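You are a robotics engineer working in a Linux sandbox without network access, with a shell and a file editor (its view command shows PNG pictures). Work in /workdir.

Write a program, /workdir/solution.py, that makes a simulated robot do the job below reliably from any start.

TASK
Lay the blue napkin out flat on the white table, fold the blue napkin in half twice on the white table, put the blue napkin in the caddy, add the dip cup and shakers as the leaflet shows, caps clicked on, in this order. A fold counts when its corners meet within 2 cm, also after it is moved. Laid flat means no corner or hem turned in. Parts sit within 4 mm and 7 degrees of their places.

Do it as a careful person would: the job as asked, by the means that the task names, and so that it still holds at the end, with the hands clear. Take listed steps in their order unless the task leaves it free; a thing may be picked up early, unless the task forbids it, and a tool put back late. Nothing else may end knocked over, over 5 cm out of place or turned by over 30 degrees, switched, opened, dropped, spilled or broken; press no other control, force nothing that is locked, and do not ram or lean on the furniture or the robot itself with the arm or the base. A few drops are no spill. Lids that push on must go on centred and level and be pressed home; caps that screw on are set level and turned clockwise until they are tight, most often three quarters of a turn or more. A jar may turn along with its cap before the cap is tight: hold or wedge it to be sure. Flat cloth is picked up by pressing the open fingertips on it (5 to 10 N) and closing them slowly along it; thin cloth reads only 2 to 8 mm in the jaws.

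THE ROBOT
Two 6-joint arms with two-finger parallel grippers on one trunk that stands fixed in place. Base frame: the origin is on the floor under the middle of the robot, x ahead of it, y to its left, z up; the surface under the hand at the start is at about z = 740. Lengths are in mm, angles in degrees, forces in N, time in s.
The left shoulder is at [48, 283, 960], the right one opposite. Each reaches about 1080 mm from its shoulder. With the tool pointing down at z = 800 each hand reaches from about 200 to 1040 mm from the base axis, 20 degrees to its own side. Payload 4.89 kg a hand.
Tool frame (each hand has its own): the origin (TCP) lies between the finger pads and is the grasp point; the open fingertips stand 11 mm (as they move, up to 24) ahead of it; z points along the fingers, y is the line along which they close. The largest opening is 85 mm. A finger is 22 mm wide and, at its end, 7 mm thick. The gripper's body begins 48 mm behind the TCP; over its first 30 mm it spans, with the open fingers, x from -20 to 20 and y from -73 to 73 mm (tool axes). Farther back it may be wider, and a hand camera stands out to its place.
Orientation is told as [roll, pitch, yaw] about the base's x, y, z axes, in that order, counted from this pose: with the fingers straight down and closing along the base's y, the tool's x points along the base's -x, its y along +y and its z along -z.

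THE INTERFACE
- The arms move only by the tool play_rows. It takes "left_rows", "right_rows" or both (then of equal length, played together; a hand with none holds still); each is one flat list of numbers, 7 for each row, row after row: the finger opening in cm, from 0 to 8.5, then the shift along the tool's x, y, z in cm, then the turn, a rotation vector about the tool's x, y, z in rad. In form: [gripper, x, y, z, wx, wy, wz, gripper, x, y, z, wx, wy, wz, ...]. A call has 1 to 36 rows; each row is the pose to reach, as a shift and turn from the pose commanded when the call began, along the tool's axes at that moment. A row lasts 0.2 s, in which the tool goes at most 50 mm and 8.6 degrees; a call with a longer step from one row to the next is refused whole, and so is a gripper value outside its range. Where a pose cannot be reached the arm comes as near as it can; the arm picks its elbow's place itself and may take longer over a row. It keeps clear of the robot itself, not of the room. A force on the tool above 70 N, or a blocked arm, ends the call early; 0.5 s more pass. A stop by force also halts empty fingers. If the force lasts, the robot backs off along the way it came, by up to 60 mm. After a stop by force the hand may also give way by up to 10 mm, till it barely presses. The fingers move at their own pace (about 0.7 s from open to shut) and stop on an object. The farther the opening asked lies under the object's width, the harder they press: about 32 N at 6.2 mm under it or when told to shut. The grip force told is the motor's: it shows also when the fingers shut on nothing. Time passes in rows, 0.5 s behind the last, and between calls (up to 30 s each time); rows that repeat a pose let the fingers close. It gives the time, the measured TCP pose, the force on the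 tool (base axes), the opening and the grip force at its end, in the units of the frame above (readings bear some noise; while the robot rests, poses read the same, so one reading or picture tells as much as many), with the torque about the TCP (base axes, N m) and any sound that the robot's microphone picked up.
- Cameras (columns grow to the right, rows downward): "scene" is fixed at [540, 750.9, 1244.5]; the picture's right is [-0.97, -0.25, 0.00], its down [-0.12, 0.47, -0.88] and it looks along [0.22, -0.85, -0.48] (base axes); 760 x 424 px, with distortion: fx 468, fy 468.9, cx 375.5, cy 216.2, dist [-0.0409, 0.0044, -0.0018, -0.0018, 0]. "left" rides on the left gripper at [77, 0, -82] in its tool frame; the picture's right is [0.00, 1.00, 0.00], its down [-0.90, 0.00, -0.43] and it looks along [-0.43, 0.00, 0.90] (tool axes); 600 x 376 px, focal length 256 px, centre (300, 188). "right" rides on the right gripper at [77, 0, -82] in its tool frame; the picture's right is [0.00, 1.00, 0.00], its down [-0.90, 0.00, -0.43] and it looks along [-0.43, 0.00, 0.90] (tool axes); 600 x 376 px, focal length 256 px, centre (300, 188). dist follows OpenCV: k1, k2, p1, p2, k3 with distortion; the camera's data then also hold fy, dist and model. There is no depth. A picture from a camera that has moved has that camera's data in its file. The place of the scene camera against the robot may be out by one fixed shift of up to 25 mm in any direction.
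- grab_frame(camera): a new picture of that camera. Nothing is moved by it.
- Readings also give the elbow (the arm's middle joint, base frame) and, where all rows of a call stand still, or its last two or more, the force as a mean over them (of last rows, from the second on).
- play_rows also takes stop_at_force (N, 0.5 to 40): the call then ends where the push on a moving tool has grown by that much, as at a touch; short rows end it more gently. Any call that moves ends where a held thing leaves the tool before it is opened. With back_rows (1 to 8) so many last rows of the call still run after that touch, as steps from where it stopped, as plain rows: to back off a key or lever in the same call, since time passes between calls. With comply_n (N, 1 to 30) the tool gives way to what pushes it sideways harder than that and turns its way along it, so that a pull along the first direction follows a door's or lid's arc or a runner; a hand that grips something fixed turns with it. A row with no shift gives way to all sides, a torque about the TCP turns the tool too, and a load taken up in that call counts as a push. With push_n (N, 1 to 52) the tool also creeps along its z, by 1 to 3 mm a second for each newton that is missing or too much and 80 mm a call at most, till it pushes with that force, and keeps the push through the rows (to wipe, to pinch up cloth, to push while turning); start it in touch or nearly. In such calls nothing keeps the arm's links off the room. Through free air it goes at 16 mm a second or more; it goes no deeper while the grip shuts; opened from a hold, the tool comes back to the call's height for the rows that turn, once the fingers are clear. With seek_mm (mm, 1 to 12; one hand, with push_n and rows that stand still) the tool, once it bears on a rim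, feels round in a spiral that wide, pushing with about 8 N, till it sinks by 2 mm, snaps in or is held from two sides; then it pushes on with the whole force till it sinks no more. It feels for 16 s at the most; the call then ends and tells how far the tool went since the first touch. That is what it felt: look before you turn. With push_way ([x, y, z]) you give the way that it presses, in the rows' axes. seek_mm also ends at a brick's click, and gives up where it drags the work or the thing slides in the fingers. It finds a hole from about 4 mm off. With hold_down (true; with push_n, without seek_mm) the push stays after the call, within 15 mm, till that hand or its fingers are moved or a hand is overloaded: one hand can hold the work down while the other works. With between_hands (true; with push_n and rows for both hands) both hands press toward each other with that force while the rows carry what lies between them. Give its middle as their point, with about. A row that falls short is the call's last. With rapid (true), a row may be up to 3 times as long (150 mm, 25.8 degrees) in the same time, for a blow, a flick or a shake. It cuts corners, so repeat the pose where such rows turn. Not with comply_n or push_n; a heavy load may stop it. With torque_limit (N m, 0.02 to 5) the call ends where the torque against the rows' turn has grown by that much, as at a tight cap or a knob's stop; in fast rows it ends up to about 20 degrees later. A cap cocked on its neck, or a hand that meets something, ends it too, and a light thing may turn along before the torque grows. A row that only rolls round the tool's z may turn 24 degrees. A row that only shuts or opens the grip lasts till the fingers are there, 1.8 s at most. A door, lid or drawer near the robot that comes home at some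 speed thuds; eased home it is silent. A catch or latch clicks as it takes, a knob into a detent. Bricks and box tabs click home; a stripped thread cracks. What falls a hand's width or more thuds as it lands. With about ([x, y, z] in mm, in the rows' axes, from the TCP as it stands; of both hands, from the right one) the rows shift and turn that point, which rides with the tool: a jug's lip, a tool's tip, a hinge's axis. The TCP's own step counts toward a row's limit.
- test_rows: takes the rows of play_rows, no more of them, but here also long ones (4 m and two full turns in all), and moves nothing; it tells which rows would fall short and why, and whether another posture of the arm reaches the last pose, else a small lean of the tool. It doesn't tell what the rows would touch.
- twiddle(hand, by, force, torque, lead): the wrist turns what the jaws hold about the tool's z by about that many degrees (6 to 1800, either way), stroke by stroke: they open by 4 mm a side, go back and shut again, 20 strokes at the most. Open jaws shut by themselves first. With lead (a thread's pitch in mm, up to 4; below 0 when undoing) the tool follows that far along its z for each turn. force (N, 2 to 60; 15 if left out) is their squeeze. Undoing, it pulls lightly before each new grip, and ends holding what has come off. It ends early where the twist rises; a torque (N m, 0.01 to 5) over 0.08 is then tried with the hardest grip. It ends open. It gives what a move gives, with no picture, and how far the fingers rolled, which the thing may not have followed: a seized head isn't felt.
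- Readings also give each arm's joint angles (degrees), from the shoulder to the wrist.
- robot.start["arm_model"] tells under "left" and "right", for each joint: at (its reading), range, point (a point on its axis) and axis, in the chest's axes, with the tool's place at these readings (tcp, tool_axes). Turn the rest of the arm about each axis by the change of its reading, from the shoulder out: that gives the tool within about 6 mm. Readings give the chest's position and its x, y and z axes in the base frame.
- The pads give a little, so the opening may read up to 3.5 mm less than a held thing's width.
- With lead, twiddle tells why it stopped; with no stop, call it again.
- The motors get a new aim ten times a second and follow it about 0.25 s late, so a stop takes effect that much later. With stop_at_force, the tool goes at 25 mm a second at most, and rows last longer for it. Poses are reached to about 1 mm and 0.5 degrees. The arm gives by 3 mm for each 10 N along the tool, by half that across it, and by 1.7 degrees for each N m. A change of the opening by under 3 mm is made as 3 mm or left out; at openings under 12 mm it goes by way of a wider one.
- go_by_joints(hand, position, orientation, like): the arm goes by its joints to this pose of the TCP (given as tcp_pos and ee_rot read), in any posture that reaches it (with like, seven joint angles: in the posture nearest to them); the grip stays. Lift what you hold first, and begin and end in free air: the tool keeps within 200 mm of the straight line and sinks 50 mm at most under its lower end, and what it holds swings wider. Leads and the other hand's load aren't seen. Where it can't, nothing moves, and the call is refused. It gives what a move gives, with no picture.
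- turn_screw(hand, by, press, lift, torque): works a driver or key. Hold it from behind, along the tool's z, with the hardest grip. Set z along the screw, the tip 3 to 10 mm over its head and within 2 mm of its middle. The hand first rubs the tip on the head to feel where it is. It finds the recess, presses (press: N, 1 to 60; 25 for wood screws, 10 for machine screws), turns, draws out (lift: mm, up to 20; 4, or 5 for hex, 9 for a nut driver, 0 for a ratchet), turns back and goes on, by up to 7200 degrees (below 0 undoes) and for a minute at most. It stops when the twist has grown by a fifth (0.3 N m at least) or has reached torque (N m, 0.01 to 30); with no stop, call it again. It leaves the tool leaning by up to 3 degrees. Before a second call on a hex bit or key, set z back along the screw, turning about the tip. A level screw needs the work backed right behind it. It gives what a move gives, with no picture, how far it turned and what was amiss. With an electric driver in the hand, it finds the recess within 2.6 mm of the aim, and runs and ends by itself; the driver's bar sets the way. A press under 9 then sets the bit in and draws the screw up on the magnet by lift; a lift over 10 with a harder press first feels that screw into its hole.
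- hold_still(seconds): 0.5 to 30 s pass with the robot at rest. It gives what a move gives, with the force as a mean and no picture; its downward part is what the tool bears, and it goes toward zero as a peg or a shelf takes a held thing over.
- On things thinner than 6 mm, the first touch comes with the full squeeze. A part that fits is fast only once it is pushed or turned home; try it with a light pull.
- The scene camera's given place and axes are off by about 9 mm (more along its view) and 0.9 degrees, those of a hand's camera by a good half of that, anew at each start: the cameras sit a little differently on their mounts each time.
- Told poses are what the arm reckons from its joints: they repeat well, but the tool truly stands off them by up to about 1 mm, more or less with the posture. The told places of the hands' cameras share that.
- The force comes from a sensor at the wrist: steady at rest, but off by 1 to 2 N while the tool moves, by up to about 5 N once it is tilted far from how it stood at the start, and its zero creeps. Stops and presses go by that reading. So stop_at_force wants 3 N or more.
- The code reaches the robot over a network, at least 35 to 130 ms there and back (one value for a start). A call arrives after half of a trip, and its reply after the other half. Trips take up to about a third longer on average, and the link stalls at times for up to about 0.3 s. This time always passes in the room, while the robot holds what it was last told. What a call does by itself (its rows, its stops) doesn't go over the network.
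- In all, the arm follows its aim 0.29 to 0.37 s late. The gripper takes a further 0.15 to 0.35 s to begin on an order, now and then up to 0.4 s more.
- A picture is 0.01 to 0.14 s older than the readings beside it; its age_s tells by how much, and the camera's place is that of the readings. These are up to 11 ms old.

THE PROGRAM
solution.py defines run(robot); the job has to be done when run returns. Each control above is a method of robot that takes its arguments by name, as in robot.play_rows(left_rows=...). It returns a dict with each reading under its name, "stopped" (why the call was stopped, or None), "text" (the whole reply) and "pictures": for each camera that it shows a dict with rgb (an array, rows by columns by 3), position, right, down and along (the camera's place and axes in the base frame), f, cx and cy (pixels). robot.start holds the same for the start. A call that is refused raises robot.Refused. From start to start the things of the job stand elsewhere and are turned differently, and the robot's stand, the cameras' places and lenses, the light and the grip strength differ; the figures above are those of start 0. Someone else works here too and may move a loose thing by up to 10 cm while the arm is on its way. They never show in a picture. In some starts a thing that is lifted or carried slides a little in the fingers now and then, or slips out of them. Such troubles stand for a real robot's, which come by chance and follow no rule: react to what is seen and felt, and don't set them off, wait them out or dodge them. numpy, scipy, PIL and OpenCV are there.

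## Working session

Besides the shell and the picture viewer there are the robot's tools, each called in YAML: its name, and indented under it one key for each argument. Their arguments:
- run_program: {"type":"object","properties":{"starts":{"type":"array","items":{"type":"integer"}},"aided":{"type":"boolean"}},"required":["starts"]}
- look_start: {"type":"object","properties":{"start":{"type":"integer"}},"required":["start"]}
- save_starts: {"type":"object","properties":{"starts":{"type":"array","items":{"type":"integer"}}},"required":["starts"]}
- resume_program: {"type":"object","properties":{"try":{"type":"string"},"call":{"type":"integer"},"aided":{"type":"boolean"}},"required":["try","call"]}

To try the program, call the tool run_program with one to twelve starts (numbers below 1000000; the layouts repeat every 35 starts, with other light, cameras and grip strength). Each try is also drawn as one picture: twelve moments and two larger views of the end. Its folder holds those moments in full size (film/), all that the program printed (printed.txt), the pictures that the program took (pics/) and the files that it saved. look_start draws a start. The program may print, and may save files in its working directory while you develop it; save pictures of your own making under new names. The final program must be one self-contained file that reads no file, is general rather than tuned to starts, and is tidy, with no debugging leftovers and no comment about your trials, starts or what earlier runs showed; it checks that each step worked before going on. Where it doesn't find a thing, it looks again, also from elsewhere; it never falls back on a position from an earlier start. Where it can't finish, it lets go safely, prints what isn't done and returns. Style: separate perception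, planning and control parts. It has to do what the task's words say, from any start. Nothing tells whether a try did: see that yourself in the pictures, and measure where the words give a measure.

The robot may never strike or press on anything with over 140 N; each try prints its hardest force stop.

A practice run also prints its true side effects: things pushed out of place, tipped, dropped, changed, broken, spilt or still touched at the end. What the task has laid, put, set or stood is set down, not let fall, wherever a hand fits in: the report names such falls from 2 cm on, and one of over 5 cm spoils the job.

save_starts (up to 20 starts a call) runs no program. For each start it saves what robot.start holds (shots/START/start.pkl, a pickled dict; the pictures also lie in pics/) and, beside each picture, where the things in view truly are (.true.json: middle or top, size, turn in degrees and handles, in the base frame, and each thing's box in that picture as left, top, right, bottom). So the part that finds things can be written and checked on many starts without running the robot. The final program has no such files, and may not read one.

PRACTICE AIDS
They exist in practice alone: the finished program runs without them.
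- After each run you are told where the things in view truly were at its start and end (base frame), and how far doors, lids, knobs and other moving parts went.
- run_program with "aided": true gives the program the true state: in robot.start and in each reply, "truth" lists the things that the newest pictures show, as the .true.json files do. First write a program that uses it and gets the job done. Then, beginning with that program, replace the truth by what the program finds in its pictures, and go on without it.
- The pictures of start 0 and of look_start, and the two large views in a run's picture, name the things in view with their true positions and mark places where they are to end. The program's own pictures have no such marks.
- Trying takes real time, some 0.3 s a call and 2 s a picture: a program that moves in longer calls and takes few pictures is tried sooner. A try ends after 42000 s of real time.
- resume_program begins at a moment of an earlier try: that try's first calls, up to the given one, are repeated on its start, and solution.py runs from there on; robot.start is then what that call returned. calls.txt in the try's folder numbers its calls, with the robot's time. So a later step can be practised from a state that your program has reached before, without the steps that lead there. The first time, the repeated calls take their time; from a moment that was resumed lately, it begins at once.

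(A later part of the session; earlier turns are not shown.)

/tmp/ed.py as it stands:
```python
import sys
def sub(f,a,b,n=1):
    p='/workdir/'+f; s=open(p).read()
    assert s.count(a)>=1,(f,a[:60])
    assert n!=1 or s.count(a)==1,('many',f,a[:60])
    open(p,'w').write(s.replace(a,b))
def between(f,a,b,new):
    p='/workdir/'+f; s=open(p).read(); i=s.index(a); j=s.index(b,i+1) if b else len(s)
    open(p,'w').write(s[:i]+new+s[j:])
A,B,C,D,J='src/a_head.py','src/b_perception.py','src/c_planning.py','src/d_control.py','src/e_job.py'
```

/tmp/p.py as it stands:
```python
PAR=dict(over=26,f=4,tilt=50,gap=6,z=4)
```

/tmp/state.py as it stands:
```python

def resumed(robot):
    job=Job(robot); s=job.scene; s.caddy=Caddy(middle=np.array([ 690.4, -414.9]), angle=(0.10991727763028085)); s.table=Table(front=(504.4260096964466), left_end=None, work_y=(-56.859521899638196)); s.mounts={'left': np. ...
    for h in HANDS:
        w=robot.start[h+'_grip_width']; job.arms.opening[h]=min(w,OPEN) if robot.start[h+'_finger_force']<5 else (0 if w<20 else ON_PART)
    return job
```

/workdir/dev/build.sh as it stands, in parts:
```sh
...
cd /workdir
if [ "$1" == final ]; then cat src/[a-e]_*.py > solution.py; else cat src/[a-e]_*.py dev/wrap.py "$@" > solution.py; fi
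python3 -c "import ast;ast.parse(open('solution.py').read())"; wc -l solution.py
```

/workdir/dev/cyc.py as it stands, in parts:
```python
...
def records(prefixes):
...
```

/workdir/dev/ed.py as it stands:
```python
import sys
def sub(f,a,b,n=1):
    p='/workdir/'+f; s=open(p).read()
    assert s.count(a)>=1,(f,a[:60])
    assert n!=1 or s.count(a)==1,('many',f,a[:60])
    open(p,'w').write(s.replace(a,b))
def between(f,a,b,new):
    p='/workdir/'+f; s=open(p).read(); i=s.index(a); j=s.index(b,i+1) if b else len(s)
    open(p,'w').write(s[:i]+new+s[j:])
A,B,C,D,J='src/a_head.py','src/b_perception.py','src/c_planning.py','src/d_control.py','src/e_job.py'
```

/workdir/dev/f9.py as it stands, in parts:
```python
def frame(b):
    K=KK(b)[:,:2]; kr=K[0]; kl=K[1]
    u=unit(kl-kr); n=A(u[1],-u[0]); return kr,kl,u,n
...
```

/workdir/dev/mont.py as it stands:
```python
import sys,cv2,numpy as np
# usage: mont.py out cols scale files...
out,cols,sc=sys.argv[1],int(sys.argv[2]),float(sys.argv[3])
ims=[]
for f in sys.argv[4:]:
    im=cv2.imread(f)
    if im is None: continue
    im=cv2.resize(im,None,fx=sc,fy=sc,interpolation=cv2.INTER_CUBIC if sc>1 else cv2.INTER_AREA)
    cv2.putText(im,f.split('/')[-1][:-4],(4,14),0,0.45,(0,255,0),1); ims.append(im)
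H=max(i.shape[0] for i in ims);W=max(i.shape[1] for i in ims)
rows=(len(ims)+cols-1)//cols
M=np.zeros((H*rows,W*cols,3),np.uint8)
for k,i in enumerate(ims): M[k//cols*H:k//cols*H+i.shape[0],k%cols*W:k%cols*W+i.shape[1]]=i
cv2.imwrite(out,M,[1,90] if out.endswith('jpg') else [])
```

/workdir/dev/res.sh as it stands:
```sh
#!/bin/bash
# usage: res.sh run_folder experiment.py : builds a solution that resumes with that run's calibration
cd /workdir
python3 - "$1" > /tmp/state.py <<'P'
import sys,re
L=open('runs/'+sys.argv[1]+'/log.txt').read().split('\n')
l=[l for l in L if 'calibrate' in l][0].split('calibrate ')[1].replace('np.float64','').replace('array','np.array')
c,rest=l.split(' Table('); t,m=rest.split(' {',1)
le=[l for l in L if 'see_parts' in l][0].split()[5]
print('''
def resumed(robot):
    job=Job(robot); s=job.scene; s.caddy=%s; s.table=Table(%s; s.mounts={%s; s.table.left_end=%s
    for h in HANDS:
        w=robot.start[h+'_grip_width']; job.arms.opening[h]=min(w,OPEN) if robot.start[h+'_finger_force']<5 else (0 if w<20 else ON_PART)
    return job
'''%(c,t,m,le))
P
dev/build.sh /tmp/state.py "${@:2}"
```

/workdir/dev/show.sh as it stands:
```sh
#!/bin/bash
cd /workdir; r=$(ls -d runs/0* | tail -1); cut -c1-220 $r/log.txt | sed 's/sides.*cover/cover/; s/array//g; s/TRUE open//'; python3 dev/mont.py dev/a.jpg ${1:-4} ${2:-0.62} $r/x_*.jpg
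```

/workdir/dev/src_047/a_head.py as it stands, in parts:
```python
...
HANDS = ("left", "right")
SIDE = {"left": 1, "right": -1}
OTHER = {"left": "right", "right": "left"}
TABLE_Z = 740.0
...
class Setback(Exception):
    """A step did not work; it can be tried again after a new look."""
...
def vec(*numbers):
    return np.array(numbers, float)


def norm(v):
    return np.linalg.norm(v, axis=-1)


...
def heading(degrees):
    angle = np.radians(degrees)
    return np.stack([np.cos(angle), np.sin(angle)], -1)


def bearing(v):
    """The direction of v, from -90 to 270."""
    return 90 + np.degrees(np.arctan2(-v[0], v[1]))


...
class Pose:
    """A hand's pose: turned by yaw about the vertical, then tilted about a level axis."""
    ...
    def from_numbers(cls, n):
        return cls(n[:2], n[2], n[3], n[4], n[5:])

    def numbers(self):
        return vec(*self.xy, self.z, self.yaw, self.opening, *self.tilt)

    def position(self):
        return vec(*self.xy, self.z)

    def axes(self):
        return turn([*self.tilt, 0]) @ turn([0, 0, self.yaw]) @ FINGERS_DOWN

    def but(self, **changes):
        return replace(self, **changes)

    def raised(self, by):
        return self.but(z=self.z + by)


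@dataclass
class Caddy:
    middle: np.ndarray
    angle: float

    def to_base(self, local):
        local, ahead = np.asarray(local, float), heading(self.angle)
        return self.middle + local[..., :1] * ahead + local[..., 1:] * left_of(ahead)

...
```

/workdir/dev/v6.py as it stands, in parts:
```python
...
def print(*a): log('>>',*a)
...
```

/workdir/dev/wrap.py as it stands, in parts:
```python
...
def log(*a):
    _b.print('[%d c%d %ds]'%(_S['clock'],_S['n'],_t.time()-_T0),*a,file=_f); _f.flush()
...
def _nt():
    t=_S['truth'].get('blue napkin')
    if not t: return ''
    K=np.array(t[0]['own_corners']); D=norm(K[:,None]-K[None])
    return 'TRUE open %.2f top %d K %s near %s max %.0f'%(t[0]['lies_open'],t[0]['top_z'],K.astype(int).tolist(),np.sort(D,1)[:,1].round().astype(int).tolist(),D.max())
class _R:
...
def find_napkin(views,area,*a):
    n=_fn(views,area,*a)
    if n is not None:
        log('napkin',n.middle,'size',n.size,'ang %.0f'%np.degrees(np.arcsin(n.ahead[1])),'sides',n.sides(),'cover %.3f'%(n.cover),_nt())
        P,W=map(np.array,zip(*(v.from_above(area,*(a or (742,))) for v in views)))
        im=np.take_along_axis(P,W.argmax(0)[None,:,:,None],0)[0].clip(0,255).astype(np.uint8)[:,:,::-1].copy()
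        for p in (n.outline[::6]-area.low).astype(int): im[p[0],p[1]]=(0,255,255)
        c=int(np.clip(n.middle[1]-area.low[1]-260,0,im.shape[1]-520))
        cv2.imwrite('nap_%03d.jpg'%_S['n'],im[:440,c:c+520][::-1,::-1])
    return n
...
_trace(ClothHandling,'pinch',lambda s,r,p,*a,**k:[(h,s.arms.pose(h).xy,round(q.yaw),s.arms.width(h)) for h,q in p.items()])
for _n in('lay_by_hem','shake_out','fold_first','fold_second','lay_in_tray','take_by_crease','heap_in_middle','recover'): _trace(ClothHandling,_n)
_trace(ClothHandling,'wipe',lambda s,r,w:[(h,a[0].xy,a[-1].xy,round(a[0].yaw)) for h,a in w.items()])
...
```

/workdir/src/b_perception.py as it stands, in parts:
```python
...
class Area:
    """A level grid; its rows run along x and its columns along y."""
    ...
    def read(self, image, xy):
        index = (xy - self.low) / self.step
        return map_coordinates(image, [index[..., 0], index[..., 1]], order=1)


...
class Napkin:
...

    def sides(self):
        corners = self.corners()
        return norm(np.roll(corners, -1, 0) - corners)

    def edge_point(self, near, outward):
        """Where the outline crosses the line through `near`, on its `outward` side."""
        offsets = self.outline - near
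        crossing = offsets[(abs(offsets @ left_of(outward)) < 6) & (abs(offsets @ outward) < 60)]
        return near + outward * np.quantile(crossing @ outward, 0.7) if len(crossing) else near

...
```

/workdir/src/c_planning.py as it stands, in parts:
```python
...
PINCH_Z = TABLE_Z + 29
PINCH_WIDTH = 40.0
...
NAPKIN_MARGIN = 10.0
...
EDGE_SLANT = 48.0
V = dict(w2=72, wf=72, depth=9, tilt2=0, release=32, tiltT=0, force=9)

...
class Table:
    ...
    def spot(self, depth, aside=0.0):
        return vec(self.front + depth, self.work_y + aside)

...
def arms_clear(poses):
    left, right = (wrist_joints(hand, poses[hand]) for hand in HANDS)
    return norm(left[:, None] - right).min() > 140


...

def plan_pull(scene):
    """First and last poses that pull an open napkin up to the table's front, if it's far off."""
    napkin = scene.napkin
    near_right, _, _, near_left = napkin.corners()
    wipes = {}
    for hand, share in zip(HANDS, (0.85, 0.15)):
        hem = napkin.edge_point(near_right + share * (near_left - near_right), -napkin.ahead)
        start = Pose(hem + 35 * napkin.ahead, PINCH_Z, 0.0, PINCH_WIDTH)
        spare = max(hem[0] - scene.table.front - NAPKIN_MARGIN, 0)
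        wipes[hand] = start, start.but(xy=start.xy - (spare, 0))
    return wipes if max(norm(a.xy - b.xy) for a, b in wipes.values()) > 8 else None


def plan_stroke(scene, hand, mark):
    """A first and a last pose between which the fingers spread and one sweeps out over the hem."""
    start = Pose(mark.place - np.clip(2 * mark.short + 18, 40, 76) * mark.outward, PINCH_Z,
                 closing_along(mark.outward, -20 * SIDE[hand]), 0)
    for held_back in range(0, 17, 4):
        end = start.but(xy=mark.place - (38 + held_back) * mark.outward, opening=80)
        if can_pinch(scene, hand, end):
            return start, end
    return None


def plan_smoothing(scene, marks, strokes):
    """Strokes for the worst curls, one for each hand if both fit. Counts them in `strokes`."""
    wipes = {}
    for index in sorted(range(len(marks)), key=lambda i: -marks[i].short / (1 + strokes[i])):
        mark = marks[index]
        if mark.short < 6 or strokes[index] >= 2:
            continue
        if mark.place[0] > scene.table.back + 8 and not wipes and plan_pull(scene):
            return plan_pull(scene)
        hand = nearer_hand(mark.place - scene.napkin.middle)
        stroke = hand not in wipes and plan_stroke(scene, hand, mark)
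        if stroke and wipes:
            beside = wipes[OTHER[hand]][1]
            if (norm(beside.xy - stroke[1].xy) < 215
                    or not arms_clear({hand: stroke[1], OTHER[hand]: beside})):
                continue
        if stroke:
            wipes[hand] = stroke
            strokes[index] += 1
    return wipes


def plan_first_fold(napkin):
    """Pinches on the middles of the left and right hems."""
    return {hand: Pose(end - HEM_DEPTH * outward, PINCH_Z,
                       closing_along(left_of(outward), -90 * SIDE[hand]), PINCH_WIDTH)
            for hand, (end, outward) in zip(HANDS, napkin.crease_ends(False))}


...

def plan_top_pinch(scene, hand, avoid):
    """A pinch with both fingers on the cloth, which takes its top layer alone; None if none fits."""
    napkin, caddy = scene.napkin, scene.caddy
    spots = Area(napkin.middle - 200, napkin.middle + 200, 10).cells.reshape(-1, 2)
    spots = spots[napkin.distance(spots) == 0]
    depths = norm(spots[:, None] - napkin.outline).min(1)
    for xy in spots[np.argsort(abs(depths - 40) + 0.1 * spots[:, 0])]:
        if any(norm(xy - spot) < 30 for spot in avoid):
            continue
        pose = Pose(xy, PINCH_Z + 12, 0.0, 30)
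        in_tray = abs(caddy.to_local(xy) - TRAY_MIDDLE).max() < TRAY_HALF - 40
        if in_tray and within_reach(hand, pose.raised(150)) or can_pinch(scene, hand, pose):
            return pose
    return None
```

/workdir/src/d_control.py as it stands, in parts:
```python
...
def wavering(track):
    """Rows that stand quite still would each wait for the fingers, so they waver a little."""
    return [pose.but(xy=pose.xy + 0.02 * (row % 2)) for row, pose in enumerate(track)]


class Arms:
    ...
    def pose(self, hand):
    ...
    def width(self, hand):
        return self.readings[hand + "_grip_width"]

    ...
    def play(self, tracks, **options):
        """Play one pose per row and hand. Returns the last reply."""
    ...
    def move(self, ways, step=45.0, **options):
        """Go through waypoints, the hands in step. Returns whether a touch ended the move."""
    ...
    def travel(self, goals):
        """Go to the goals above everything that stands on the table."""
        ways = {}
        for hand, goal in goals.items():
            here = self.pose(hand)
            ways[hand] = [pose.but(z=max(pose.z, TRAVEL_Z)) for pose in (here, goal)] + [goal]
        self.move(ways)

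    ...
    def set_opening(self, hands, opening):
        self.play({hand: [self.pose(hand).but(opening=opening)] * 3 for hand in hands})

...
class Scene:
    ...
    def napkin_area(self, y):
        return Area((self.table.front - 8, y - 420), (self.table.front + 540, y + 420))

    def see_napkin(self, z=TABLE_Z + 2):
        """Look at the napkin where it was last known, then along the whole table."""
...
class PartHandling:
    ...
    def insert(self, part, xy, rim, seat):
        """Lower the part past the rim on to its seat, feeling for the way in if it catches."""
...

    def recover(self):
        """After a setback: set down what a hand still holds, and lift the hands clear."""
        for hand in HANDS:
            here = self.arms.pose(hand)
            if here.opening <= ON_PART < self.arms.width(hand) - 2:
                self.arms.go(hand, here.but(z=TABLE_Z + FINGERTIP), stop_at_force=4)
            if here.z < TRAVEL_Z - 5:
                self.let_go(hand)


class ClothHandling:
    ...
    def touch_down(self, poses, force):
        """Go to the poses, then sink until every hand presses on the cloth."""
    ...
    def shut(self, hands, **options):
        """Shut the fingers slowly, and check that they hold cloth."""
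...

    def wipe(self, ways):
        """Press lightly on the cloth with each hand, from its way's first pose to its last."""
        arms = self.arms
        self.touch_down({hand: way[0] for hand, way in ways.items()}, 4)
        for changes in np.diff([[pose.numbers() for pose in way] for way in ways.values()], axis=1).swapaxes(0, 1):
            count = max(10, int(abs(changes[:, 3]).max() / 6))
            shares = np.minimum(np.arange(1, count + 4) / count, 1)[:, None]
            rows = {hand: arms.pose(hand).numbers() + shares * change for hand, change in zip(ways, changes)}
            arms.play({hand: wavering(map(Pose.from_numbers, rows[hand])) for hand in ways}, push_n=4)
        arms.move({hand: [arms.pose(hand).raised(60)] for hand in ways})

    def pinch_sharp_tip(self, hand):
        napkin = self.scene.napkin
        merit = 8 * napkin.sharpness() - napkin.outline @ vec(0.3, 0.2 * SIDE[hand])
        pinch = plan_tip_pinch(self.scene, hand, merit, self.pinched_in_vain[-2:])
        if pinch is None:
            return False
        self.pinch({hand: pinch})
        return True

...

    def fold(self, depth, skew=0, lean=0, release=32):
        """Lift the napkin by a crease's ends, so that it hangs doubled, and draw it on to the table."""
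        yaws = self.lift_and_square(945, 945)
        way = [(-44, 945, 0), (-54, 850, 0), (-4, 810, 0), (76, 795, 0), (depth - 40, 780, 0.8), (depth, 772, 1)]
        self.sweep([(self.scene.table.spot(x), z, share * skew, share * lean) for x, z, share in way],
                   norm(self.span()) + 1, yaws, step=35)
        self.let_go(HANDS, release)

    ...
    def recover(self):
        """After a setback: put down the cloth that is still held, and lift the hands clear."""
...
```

View /workdir/dev/a.jpg

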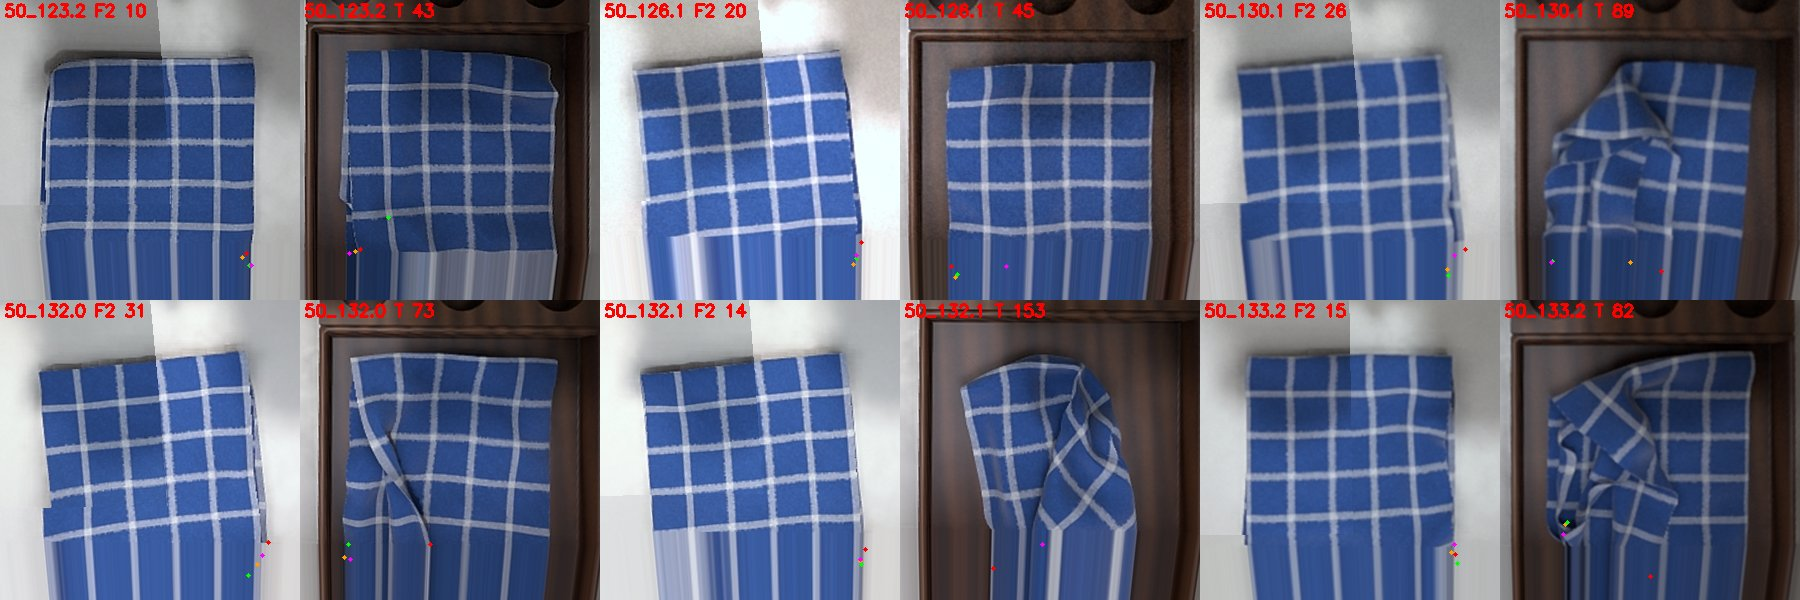

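```bash
cd /workdir; cp -r src dev/src_050; python3 - <<'E'
exec(open('/workdir/dev/ed.py').read())
sub(A,'''    def raised(self, by):
        return self.but(z=self.z + by)
''','''    def raised(self, by):
        return self.but(z=self.z + by)

    def backed_off(self, by):
        x, y, z = self.position() - by * self.axes()[:, 2]
        return self.but(xy=vec(x, y), z=z)


def steps(start, end, count):
    """Evenly spaced poses from one to the other, both included."""
    return [Pose.from_numbers(n) for n in np.linspace(start.numbers(), end.numbers(), count + 1)]
''')
sub(B,'''    def sides(self):''','''    def square_corners(self):
        """Where the edges meet, whether or not the very corners are rounded or lifted."""
        corners = []
        for rough in self.corners():
            ways = [way * np.sign((rough - self.middle) @ way) for way in (self.ahead, self.left)]
            corners.append(rough + sum(way * ((self.edge_point(rough - 22 * across, way) - rough) @ way)
                                       for way, across in (ways, ways[::-1])))
        return np.array(corners)

    def sides(self):''')
sub(C,'V = dict(w2=72, wf=72, depth=9, tilt2=0, release=32, tiltT=0, force=9)','SHUT_TIP = 24.0\nV = dict(lean=20, apex=0.8, delta=3, inset=13, release=26, over=26, h=6)')
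between(C,'def plan_pull(scene):','def plan_stroke','''def plan_pull(scene):
    """Ways that pull an open napkin up to the table's front, if it's far off."""
    napkin = scene.napkin
    near_right, _, _, near_left = napkin.corners()
    wipes = {}
    for hand, share in zip(HANDS, (0.85, 0.15)):
        hem = napkin.edge_point(near_right + share * (near_left - near_right), -napkin.ahead)
        start = Pose(hem + 35 * napkin.ahead, PINCH_Z, 0.0, PINCH_WIDTH)
        spare = max(hem[0] - scene.table.front - NAPKIN_MARGIN, 0)
        wipes[hand] = steps(start, start.but(xy=start.xy - (spare, 0)), 10)
    return wipes if max(norm(way[0].xy - way[-1].xy) for way in wipes.values()) > 8 else None


''')
sub(C,'''    """A first and a last pose between which the fingers spread and one sweeps out over the hem."""''','''    """A way on which the fingers spread and one of them sweeps out over the hem."""''')
sub(C,'            return start, end\n','            return steps(start, end, 10)\n')
sub(C,'''            beside = wipes[OTHER[hand]][1]
            if (norm(beside.xy - stroke[1].xy) < 215
                    or not arms_clear({hand: stroke[1], OTHER[hand]: beside})):''','''            beside = wipes[OTHER[hand]][-1]
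            if (norm(beside.xy - stroke[-1].xy) < 215
                    or not arms_clear({hand: stroke[-1], OTHER[hand]: beside})):''')
between(C,'def plan_first_fold','def plan_top_pinch','''def plan_slide(napkin, presses, stages):
    """Ways for pressed hands that move the napkin as one piece through (middle, angle) stages.

    Each press is a spot and a yaw in the napkin's own frame.
    """
    frames = [Pose(napkin.middle, PINCH_Z - 4, bearing(napkin.ahead))]
    for middle, angle in stages:
        count = max(norm(middle - frames[-1].xy) / 10, abs(angle - frames[-1].yaw) / 4, 6)
        frames += steps(frames[-1], frames[-1].but(xy=middle, yaw=angle), int(count))[1:]
    return {hand: [frame.but(xy=frame.xy + x * heading(frame.yaw) + y * heading(frame.yaw + 90),
                             yaw=frame.yaw + yaw, opening=80) for frame in frames]
            for hand, (x, y, yaw) in presses.items()}


def plan_first_overhang(napkin, table):
    """Pull the open napkin's near hem over the table's edge."""
    length = napkin.size[0]
    presses = {hand: (50 - length / 2, 110 * SIDE[hand], 0) for hand in HANDS}
    y = np.clip(0, table.work_y - 45, table.work_y + 45)
    return plan_slide(napkin, presses, [(vec(table.front + length / 2 - V["over"], y), 0)])


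def plan_second_overhang(napkin, table):
    """Turn the once folded napkin lengthways, with one end over the table's edge."""
    presses = {hand: (0, 105 * SIDE[hand], -90 * SIDE[hand]) for hand in HANDS}
    middle = vec(table.front + napkin.size[1] / 2 - V["over"], np.clip(0, table.work_y - 45, table.work_y + 45))
    return plan_slide(napkin, presses, [(middle, 0), (middle, -90)])


def plan_corner_overhang(napkin, table):
    """Turn the twice folded napkin till its loose corners, at the far right, overhang the edge."""
    middle, tip = table.spot(135), norm(napkin.size) / 2
    return plan_slide(napkin, {"right": (0, 0, 45)}, [(middle, 0), (middle, -135), (table.spot(tip - V["overT"]), -135)])


def edge_grip(table, y, yaw, lean=0.0):
    """A slanted hand at the table's edge, with one finger over and one under what overhangs it."""
    return Pose(vec(table.front - 4, y), TABLE_Z + 3, yaw, 50, (lean, -EDGE_SLANT)).backed_off(SHUT_TIP)


def plan_fold(napkin, table):
    """For each hand, the grip on a near corner and the way that lays it on the far corner."""
    near_right, far_right, far_left, near_left = napkin.square_corners()
    aside = (far_left + far_right - near_left - near_right)[1] / 2
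    plans = {}
    for hand, near, far in zip(HANDS, (near_left, near_right), (far_left, far_right)):
        start = vec(table.front - 4, near[1] - V["inset"] * SIDE[hand])
        goal = vec(far[0] - (start[0] - near[0]) - V["delta"], start[1] + aside)
        grip = edge_grip(table, start[1], -90 * SIDE[hand], -5 * SIDE[hand])
        apex = V["apex"] * (goal - start)[0] / 2
        arc = ((0.1, 0.3 * apex, -EDGE_SLANT), (0.3, 0.75 * apex, -30), (0.5, apex, -10), (0.7, 0.7 * apex, V["lean"] / 2),
               (0.9, 0.25 * apex + 5, V["lean"]), (1, V["h"], V["lean"]))
        plans[hand] = grip, [Pose(start + share * (goal - start), TABLE_Z + 3 + up, grip.yaw, 0,
                                  (grip.tilt[0], slant)).backed_off(SHUT_TIP) for share, up, slant in arc]
    return plans


''')
between(D,'    def wipe(self, ways):','    def pinch_sharp_tip','''    def wipe(self, ways):
        """Press lightly on the cloth with each hand, all along its way."""
        arms = self.arms
        self.touch_down({hand: way[0] for hand, way in ways.items()}, 4)
        arms.play({hand: wavering([pose.but(z=arms.pose(hand).z) for pose in way[1:] + way[-1:] * 3])
                   for hand, way in ways.items()}, push_n=4)
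        arms.move({hand: [arms.pose(hand).raised(60)] for hand in ways})

''')
between(D,'    def fold(self, depth','    def recover(self):\n        """After a setback: put down the cloth','''    def take_at_edge(self, grips):
        """Take by its faces the cloth that overhangs the table's edge."""
        arms = self.arms
        arms.travel({hand: grip.backed_off(30).raised(70) for hand, grip in grips.items()})
        arms.move({hand: [grip.backed_off(30)] for hand, grip in grips.items()})
        if arms.move({hand: [grip] for hand, grip in grips.items()}, stop_at_force=6):
            raise Setback("the fingers met something at the table's edge")
        self.shut(grips)

    def fold(self):
        """Lay the overhanging near corners on the far ones."""
        arms, plans = self.arms, plan_fold(self.scene.napkin, self.scene.table)
        self.take_at_edge({hand: grip for hand, (grip, _) in plans.items()})
        arms.move({hand: way for hand, (_, way) in plans.items()}, step=20)
        arms.set_opening(HANDS, V["release"])
        arms.move({hand: [arms.pose(hand).backed_off(40), arms.pose(hand).backed_off(40).raised(50)] for hand in HANDS})

''')
sub(D,'return Area((self.table.front - 8, y - 420)','return Area((self.table.front - 50, y - 420)')
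sub('dev/wrap.py',"'fold_first','fold_second','lay_in_tray','take_by_crease',","'fold',")
E
cat > dev/j9.py <<'E'
def _K(): return np.array(_S['truth']['blue napkin'][0]['own_corners']).astype(int)
def shot(job,name,c):
    p=job.arms.robot.grab_frame(camera=c)['pictures'][c]['rgb'][:,:,::-1]
    cv2.imwrite('x_%s.jpg'%name,cv2.resize(p,(600,376)))
    log(name,[job.arms.width(h) for h in HANDS],_K().tolist())
def top(name):
    f=sorted(x for x in _os.listdir('.') if x.startswith('nap_'))[-1]; cv2.imwrite('x_%s.jpg'%name,cv2.resize(cv2.copyMakeBorder(cv2.imread(f),0,0,90,90,0),(600,376)))
def fold(job,tag):
    s=job.scene; c=job.cloth; arms=job.arms
    plans=plan_fold(s.napkin,s.table); log(s.napkin.square_corners().round().tolist())
    c.take_at_edge({h:g for h,(g,_) in plans.items()}); shot(job,tag+'1','left')
    arms.move({h:w[:3] for h,(_,w) in plans.items()},step=20); shot(job,tag+'2','scene')
    arms.move({h:w[3:] for h,(_,w) in plans.items()},step=20); shot(job,tag+'3','right')
    arms.set_opening(HANDS,V['release']); shot(job,tag+'4','right')
    arms.move({hand: [arms.pose(hand).backed_off(40), arms.pose(hand).backed_off(40).raised(50)] for hand in HANDS})
    s.see_napkin(744); top(tag+'5')
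def custom(robot):
    job=resumed(robot); s=job.scene; c=job.cloth; arms=job.arms; V.update(PAR)
    c.wipe(plan_first_overhang(s.see_napkin(),s.table)); s.see_napkin(); top('a0')
    fold(job,'a')
    c.wipe(plan_second_overhang(s.napkin,s.table)); s.see_napkin(744); top('b0')
    fold(job,'b')
E
sed -i 's/im\[:440,c:c+520\]/im[:460,c:c+520]/' dev/wrap.py
echo "PAR=dict()" > /tmp/p.py; dev/res.sh 038_start108 /tmp/p.py dev/j9.py; sed -n '132,137p' runs/038_start108/calls.txt | cut -c1-120
```

```text
1847 solution.py
132 270.7 s play_rows
133 270.7 s grab_frame
134 274.6 s play_rows
135 278.3 s play_rows
136 279.6 s play_rows
137 281.2 s play_rows
```

resume_program:
  try: "038_start108"
  call: 134
  aided: true

```text
start 108: the program ran to its end; ended at 322 s after 21 calls; force stops 0; side effects: taster napkin is still touched; picture: runs/051_start108/film.png
truly, at the start (base frame, mm): blue napkin middle [796.0, 136.0, 757.0], its own corners [[706.0, 178.0, 741.0], [705.0, 79.0, 752.0], [851.0, 62.0, 741.0], [832.0, 231.0, 741.0]], 25% lying open; white table top [820.0, -105.0, 740.0], turned 0.0 degrees; caddy top [657.0, -415.0, 745.0], turned -90.0 degrees; salt shaker middle [846.0, 278.0, 775.0], turned 5.0 degrees; pepper shaker middle [553.0, 413.0, 775.0], turned 178.0 degrees; dip cup middle [670.0, 398.0, 762.0], turned -56.0 degrees; shaker cap middle [578.0, 220.0, 748.0], turned -108.0 degrees; shaker cap middle [607.0, 93.0, 748.0], turned 56.0 degrees
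truly, at the end (base frame, mm): blue napkin middle [647.0, -16.0, 740.0], its own corners [[818.0, 147.0, 748.0], [494.0, 140.0, 735.0], [486.0, -176.0, 724.0], [809.0, -183.0, 747.0]], 97% lying open; white table top [820.0, -105.0, 740.0], turned 0.0 degrees; salt shaker middle [846.0, 278.0, 775.0], turned 5.0 degrees; pepper shaker middle [553.0, 413.0, 775.0], turned 178.0 degrees; dip cup middle [670.0, 398.0, 762.0], turned -56.0 degrees; shaker cap middle [578.0, 269.0, 748.0], turned -108.0 degrees; shaker cap middle [673.0, 269.0, 748.0], turned 56.0 degrees; caddy middle [689.0, -415.0, 754.0], turned -90.0 degrees
EXC
```

```bash
cd /workdir; dev/show.sh 4 0.72
```

```text
[279 c4 344s] napkin [681.9 -58.9] size [337.4 334. ] ang 1 cover 0.976  0.98 top 752 K [[848, 108, 748], [520, 102, 741], [519, -226, 741], [852, -218, 747]] near [326, 328, 328,
[296 c11 361s] wipe ('left', ([561.7,  49.6]), ([528.4,  98.1]), 1) ('right', ([ 564.7, -170.4]), ([ 528.4, -121.9]), 1)
[303 c16 366s] napkin [648.1 -15.7] size [331.1 332.6] ang -1 cover 0.949  0.96 top 752 K [[818, 147, 748], [498, 146, 728], [485, -176, 725], [809, -183, 747]] near [321, 321, 32
[308 c17 368s] [[490.0, -177.0], [809.0, -185.0], [816.0, 145.0], [491.0, 153.0]]
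[321 c21 381s] Traceback (most recent call last):
  File "solution.py", line 1814, in run
    try: (globals().get('custom') or _run)(_R(robot))
         ~~~~~~~~~~~~~~~~~~~~~~~~~~~~~~~~~^^^^^^^^^^^
  File "solution.py", line 1845, in custom
    fold(job,'a')
    ~~~~^^^^^^^^^
  File "solution.py", line 1836, in fold
    c.take_at_edge({h:g for h,(g,_) in plans.items()}); shot(job,tag+'1','left')
    ~~~~~~~~~~~~~~^^^^^^^^^^^^^^^^^^^^^^^^^^^^^^^^^^^^
  File "solution.py", line 1534, in take_at_edge
    self.shut(grips)
    ~~~~~~~~~^^^^^^^
  File "solution.py", line 1773, in g
    r=f(self,*a,**k)
  File "solution.py", line 1389, in shut
    raise Setback(f"the {missed[0]} hand pinched no cloth")
<run_path>.Setback: the right hand pinched no cloth

[321 c21 381s] END  0.97 top 752 K [[818, 147, 748], [494, 140, 735], [486, -176, 724], [809, -183, 747]] near [324, 316, 316, 324] max 464
```

View /workdir/dev/a.jpg

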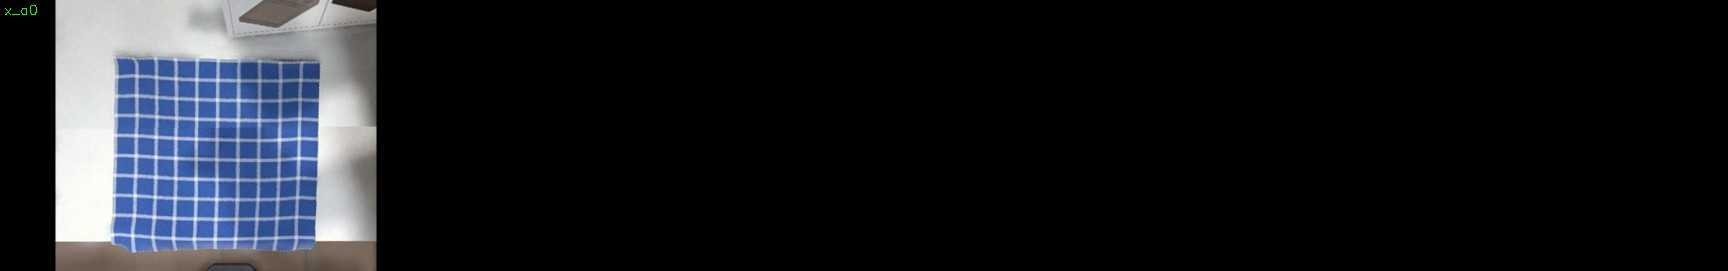

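```bash
cd /workdir; F='s/sides.*cover/cover/; s/array//g; s/TRUE open//; s/ near .*//'; grep -n "note:" runs/050_start127/log.txt | cut -c1-260 | head; grep -v marks runs/050_start127/log.txt | tail -62 | head -24 | cut -c1-200 | sed "$F"; for s in 130 133; do echo == $s; grep -v marks runs/050_start$s/log.txt | awk '/CYCLE 12/{f=1} {a[NR]=$0} f&&!d{for(i=NR-150;i<=NR;i++)print a[i]; d=1}' | grep -E "napkin|lay_by|shake|heap|>>" | sed 's/.*c\([0-9]*\) [0-9]*s\] /\1 /; s/napkin.*cover//; s/TRUE.*//' | tr '\n' '|' | cut -c1-1500; echo; done
```

```text
127:[1208 c496 3211s]    note: play_rows stopped in row 4 (right hand): the force on the tool passed its limit at 193 N (the readings are from after the stop); the commanded pose is now the measured one
[1218 c497 3297s] shut ('right', 3.2)
[1219 c498 3305s] pinch ('right', ([ 624. , -345.1]), 0, 3.2)
[1228 c501 3353s] heap_in_middle
[1252 c515 3447s] napkin [ 591.3 -326.5] size [194. 207.] ang 0 cover 0.211  0.24 top 1007 K [[796, -350, 986], [729, -376, 771], [631, -357, 747], [744, -323,
[1268 c520 3497s] >> trying again: the left hand pinched no cloth
[1276 c523 3525s] recover
[1281 c527 3545s] napkin [ 569.6 -362.8] size [114.3 183.2] ang 1 cover 0.149  0.22 top 1005 K [[797, -360, 986], [720, -373, 769], [637, -349, 746], [738, -30
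[1296 c533 3608s] shut ('right', 8.0)
[1297 c534 3614s] pinch ('right', ([ 599.8, -333.2]), 0, 5.1)
[1307 c537 3664s] heap_in_middle
[1307 c537 3664s] shake_out
[1331 c551 3733s] napkin [ 563.3 -324.1] size [185.6 202.9] ang 13 cover 0.197  0.23 top 1001 K [[802, -359, 980], [730, -372, 762], [635, -365, 746], [744, -3
[1352 c558 3813s] shut ('right', 8.7)
[1353 c559 3818s] pinch ('right', ([ 603.5, -313.8]), 0, 8.0)
[1362 c562 3851s] heap_in_middle
[1362 c562 3851s] shake_out
[1386 c576 3917s] napkin [ 568.3 -326.2] size [173.3 134.6] ang 10 cover 0.137  0.21 top 995 K [[800, -354, 967], [724, -365, 760], [622, -355, 747], [822, -28
[1412 c584 4002s] shut ('right', 7.6)
[1413 c585 4006s] pinch ('right', ([ 508.7, -366.2]), 0, 7.6)
[1422 c588 4045s] heap_in_middle
[1422 c588 4045s] shake_out
[1445 c602 4109s] napkin [ 560.4 -333.2] size [133.3 157.2] ang 1 cover 0.136  0.22 top 996 K [[805, -345, 955], [742, -395, 763], [621, -351, 756], [811, -280
[1462 c608 4162s] shut ('right', 5.5)
[1463 c609 4167s] pinch ('right', ([ 508.9, -389.1]), -23, 5.5)
== 130
496  0.212 |500  0.216 |506 >> trying again: the right hand pinched no cloth|513  0.216 |523 heap_in_middle|527  0.220 |540  0.281 |550 shake_out|555  0.359 |567 lay_by_hem|572  0.513 |584 lay_by_hem|589  0.850 |600 lay_by_hem|605  0.952 |616  0.943 |627  0.950 |638  0.947 |649  0.953 |660 lay_by_hem|665  0.888 |676  0.885 |687  0.956 |698  0.962 |709  0.961 |720  0.932 |731  0.966 |741  0.962 |752  0.444 |762 shake_out|767  0.953 |777  0.971 |788  0.964 |798  0.972 |809  0.955 |815 >> trying again: stopped in row 2 (right hand): the held thing left the tool; the commanded pose is now the measured one|825  0.973 |836  0.968 |846  0.974 |857  0.970 |869 lay_by_hem|874  0.944 |885  0.959 |895  0.962 |906  0.965 |917  0.948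 |928  0.940 |939  0.889 |951 lay_by_hem|956  0.912 |967  0.923 |978  0.938 |988  0.922 |999  0.898 |1010  0.906 |1021  0.893 |1032 lay_by_hem|1037  0.824 |1049 lay_by_hem|1054  0.916 |1065  0.932 |1076  0.886 |1087  0.907 |1098  0.868 |1109  0.867 |1120  0.479 |1130 shake_out|1130 >> CYCLE 12 tries were not enough for the napkin folded in the caddy|

== 133
163 lay_by_hem|168  0.961 |178  0.967 |188  0.974 |203  0.488 |223  0.249 |247  0.217 |251  0.239 |260 heap_in_middle|264  0.161 |277  0.362 |291  0.576 |301 shake_out|306  0.741 |319 lay_by_hem|324  0.864 |335 lay_by_hem|340  0.860 |352 lay_by_hem|357  0.928 |369  0.935 |381  0.947 |393  0.950 |405  0.964 |418  0.966 |428  0.964 |442  0.967 |452  0.966 |464 lay_by_hem|469  0.941 |481  0.944 |493  0.929 |505  0.940 |518  0.940 |529  0.336 |539 shake_out|544  0.387 |556  0.326 |569  0.359 |579 shake_out|584  0.607 |596 lay_by_hem|601  0.937 |613  0.961 |624  0.963 |630 >> trying again: stopped in row 2 (right hand): the held thing left the tool; the commanded pose is now the measured one|637  0.963 |649  0.957 |661  0.935 |673 lay_by_hem|678  0.934 |690  0.960 |700  0.959 |710  0.959 |720  0.944 |731  0.916 |742 lay_by_hem|747  0.947 |758  0.957 |768  0.942 |778  0.956 |788  0.938 |798  0.941 |809 lay_by_hem|809 >> CYCLE 12 tries were not enough for the napkin folded in the caddy|
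```

```bash
cd /workdir; cat > dev/reg.py <<'E'
import sys; sys.path.insert(0,'/workdir/dev')
from cyc import *
np.set_printoptions(precision=1,suppress=True,linewidth=200)
for R in records(sys.argv[1:]):
    if 'p2' not in R: continue
    K0=np.array(R['flat']['K']); o=R['order']; side=R['side']; a=np.array(R['flat']['ahead'])
    out=[]
    for (t,b),f in zip(((o[0],o[1]),(o[3],o[2])),R['f1']):
        m=(K0[t,:2]+K0[b,:2])/2; p=min(map(np.array,R['p1'].values()),key=lambda p:np.linalg.norm(p-m))
        out.append('e%+4.0f len%3.0f z%2d,%2d ->(%3.0f,%3.0f)'%((p-m)@a,np.linalg.norm(K0[t,:2]-K0[b,:2]),K0[t,2]-740,K0[b,2]-740,*f))
    K=np.array(R['F1']['K'])[o][:,:2]; a=np.array(R['F1']['ahead']); l=np.array([-a[1],a[0]])*side
    near=np.array(R['p2'][1]); far=np.array(R['p2'][0]); mid=np.array(R['F1']['mid'])
    print(R['name'],side,' | '.join(out),'|| top%+3.0f bot%+3.0f skew%+3.0f'%((near-(K[0]+K[3])/2)@l,(near-(K[1]+K[2])/2)@l,(far-near)@l),R['V']['w2'],'F2<%d>'%R['gF2'])
E
python3 dev/reg.py 050
```

```text
50_122.0 1 e  -4 len332 z 4, 1 ->(  0,  4) | e  -1 len330 z 3, 2 ->(  3,  4) || top -2 bot +2 skew +1 72 F2<23>
50_122.1 1 e  +2 len333 z 1, 8 ->(  2,-10) | e  +3 len323 z 5, 2 ->( 12,-13) || top +7 bot -5 skew -2 72 F2<17>
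50_123.0 1 e  -3 len325 z15,10 ->(  1,  4) | e  +2 len329 z 1, 2 ->(  9,-10) || top +0 bot -2 skew +1 72 F2<7>
50_123.1 1 e  -7 len328 z 2, 5 ->( -1,  3) | e  +1 len326 z 1, 9 ->( 10,  1) || top +1 bot +2 skew -2 60 F2<34>
50_123.2 1 e  -2 len328 z 6,10 ->(  3,  5) | e  +2 len325 z 1,14 ->(  4,  1) || top +0 bot +3 skew -1 72 F2<9>
50_124.0 1 e  -3 len331 z 1, 5 ->(  5, 12) | e  -2 len327 z 1, 8 ->(  5,  5) || top -4 bot +4 skew +1 60 F2<31>
50_124.1 1 e  -4 len330 z 1,13 ->(  3, -0) | e  -1 len330 z 9, 8 ->(  8, -6) || top -0 bot -3 skew -2 72 F2<45>
50_124.2 1 e  -3 len327 z 5,10 ->(  4, -0) | e  -4 len326 z10, 7 ->(  1,-12) || top +1 bot -5 skew -0 60 F2<48>
50_125.0 1 e  +2 len326 z 1,15 ->(  1, -1) | e  -3 len322 z14,17 ->(  6, -6) || top -2 bot -5 skew -4 72 F2<140>
50_125.1 1 e  -1 len332 z 1, 5 ->(  5, 19) | e  +0 len320 z 1, 1 ->(-17, 23) || top -8 bot+14 skew -0 72 F2<32>
50_125.2 1 e  -1 len329 z11, 2 ->( -0, -4) | e  -3 len324 z 8,11 ->( -2, -6) || top +5 bot -0 skew -4 72 F2<14>
50_126.0 1 e  -4 len323 z 1, 6 ->(  1, 19) | e  -5 len331 z 1, 7 ->(-25, 18) || top -8 bot+11 skew +3 60 F2<77>
50_126.1 1 e  +4 len321 z 2,15 ->(  7,  8) | e  +1 len325 z 9,14 ->( -1, -0) || top -1 bot +3 skew +4 60 F2<19>
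50_126.2 1 e  -0 len332 z10,10 ->(  0,  3) | e  -1 len327 z 4,16 ->(  2, -6) || top +1 bot -0 skew +1 72 F2<140>
50_127.0 -1 e  -2 len329 z10, 8 ->(  1,  9) | e  +2 len329 z 1, 9 ->(  3,  1) || top -3 bot +2 skew +3 60 F2<37>
50_127.1 -1 e  -2 len331 z 5, 1 ->(  3, -8) | e  +1 len333 z 1, 8 ->(  9, -7) || top +5 bot -2 skew +2 72 F2<16>
50_128.0 1 e  +2 len329 z11,10 ->(  3, -1) | e  +4 len330 z 2, 3 ->(  9,-10) || top +3 bot -2 skew -2 60 F2<100>
50_128.1 1 e  -5 len333 z 6, 1 ->(  5,  2) | e  -1 len332 z13,12 ->(  6, -4) || top +0 bot -1 skew +1 60 F2<24>
50_128.2 1 e  +4 len324 z 3,13 ->(  4, -5) | e  -1 len329 z 9, 1 ->(  8,-10) || top +5 bot -2 skew +0 72 F2<16>
50_129.1 -1 e  -4 len327 z10, 1 ->(-20, -8) | e  -1 len328 z10,11 ->(  2,-21) || top +7 bot -7 skew +3 60 F2<36>
50_129.2 -1 e  -7 len328 z 1, 5 ->(  4,  1) | e  -4 len333 z 6, 9 ->(  9,  3) || top -1 bot +1 skew +3 60 F2<21>
50_130.0 1 e  +4 len324 z13, 8 ->(  5, -1) | e  -2 len329 z 1, 8 ->(  2, -7) || top -0 bot -4 skew -2 72 F2<10>
50_130.1 1 e  -4 len330 z10, 5 ->( -1, -8) | e  +1 len330 z 1,12 ->(  6,-13) || top +7 bot -3 skew -1 60 F2<25>
50_131.0 1 e  +2 len333 z 7, 8 ->(  3,  1) | e  -2 len334 z 1, 9 ->(  4, -5) || top +4 bot +2 skew -5 60 F2<49>
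50_131.1 1 e  +3 len317 z10,10 ->(  4, -1) | e  +2 len328 z 1,13 ->( -1, -4) || top +4 bot +1 skew -0 60 F2<50>
50_131.2 1 e  +4 len327 z 1,15 ->(  3, -3) | e  -2 len333 z 2, 7 ->(  9,-15) || top +8 bot -1 skew -6 72 F2<130>
50_132.0 1 e  -1 len333 z 0, 7 ->(  4,  2) | e  +1 len331 z 9, 1 ->(  1, -3) || top +1 bot +1 skew +0 60 F2<31>
50_132.1 1 e  +0 len326 z11,11 ->(  0,  5) | e  +0 len329 z 1, 3 ->( -1, -3) || top -3 bot -3 skew +2 60 F2<14>
50_132.2 1 e  +3 len332 z 4,11 ->(  3,  9) | e  -0 len329 z 9,15 ->( -3, -1) || top -3 bot +1 skew +1 72 F2<18>
50_133.0 1 e  -2 len335 z 2, 7 ->(  6,  6) | e  -5 len335 z 1, 1 ->(  5,  5) || top +1 bot +6 skew -3 60 F2<34>
50_133.2 1 e  +1 len327 z 1,14 ->(  1, -4) | e  -4 len327 z 1,12 ->( -3, -9) || top +4 bot -3 skew +0 72 F2<15>
```

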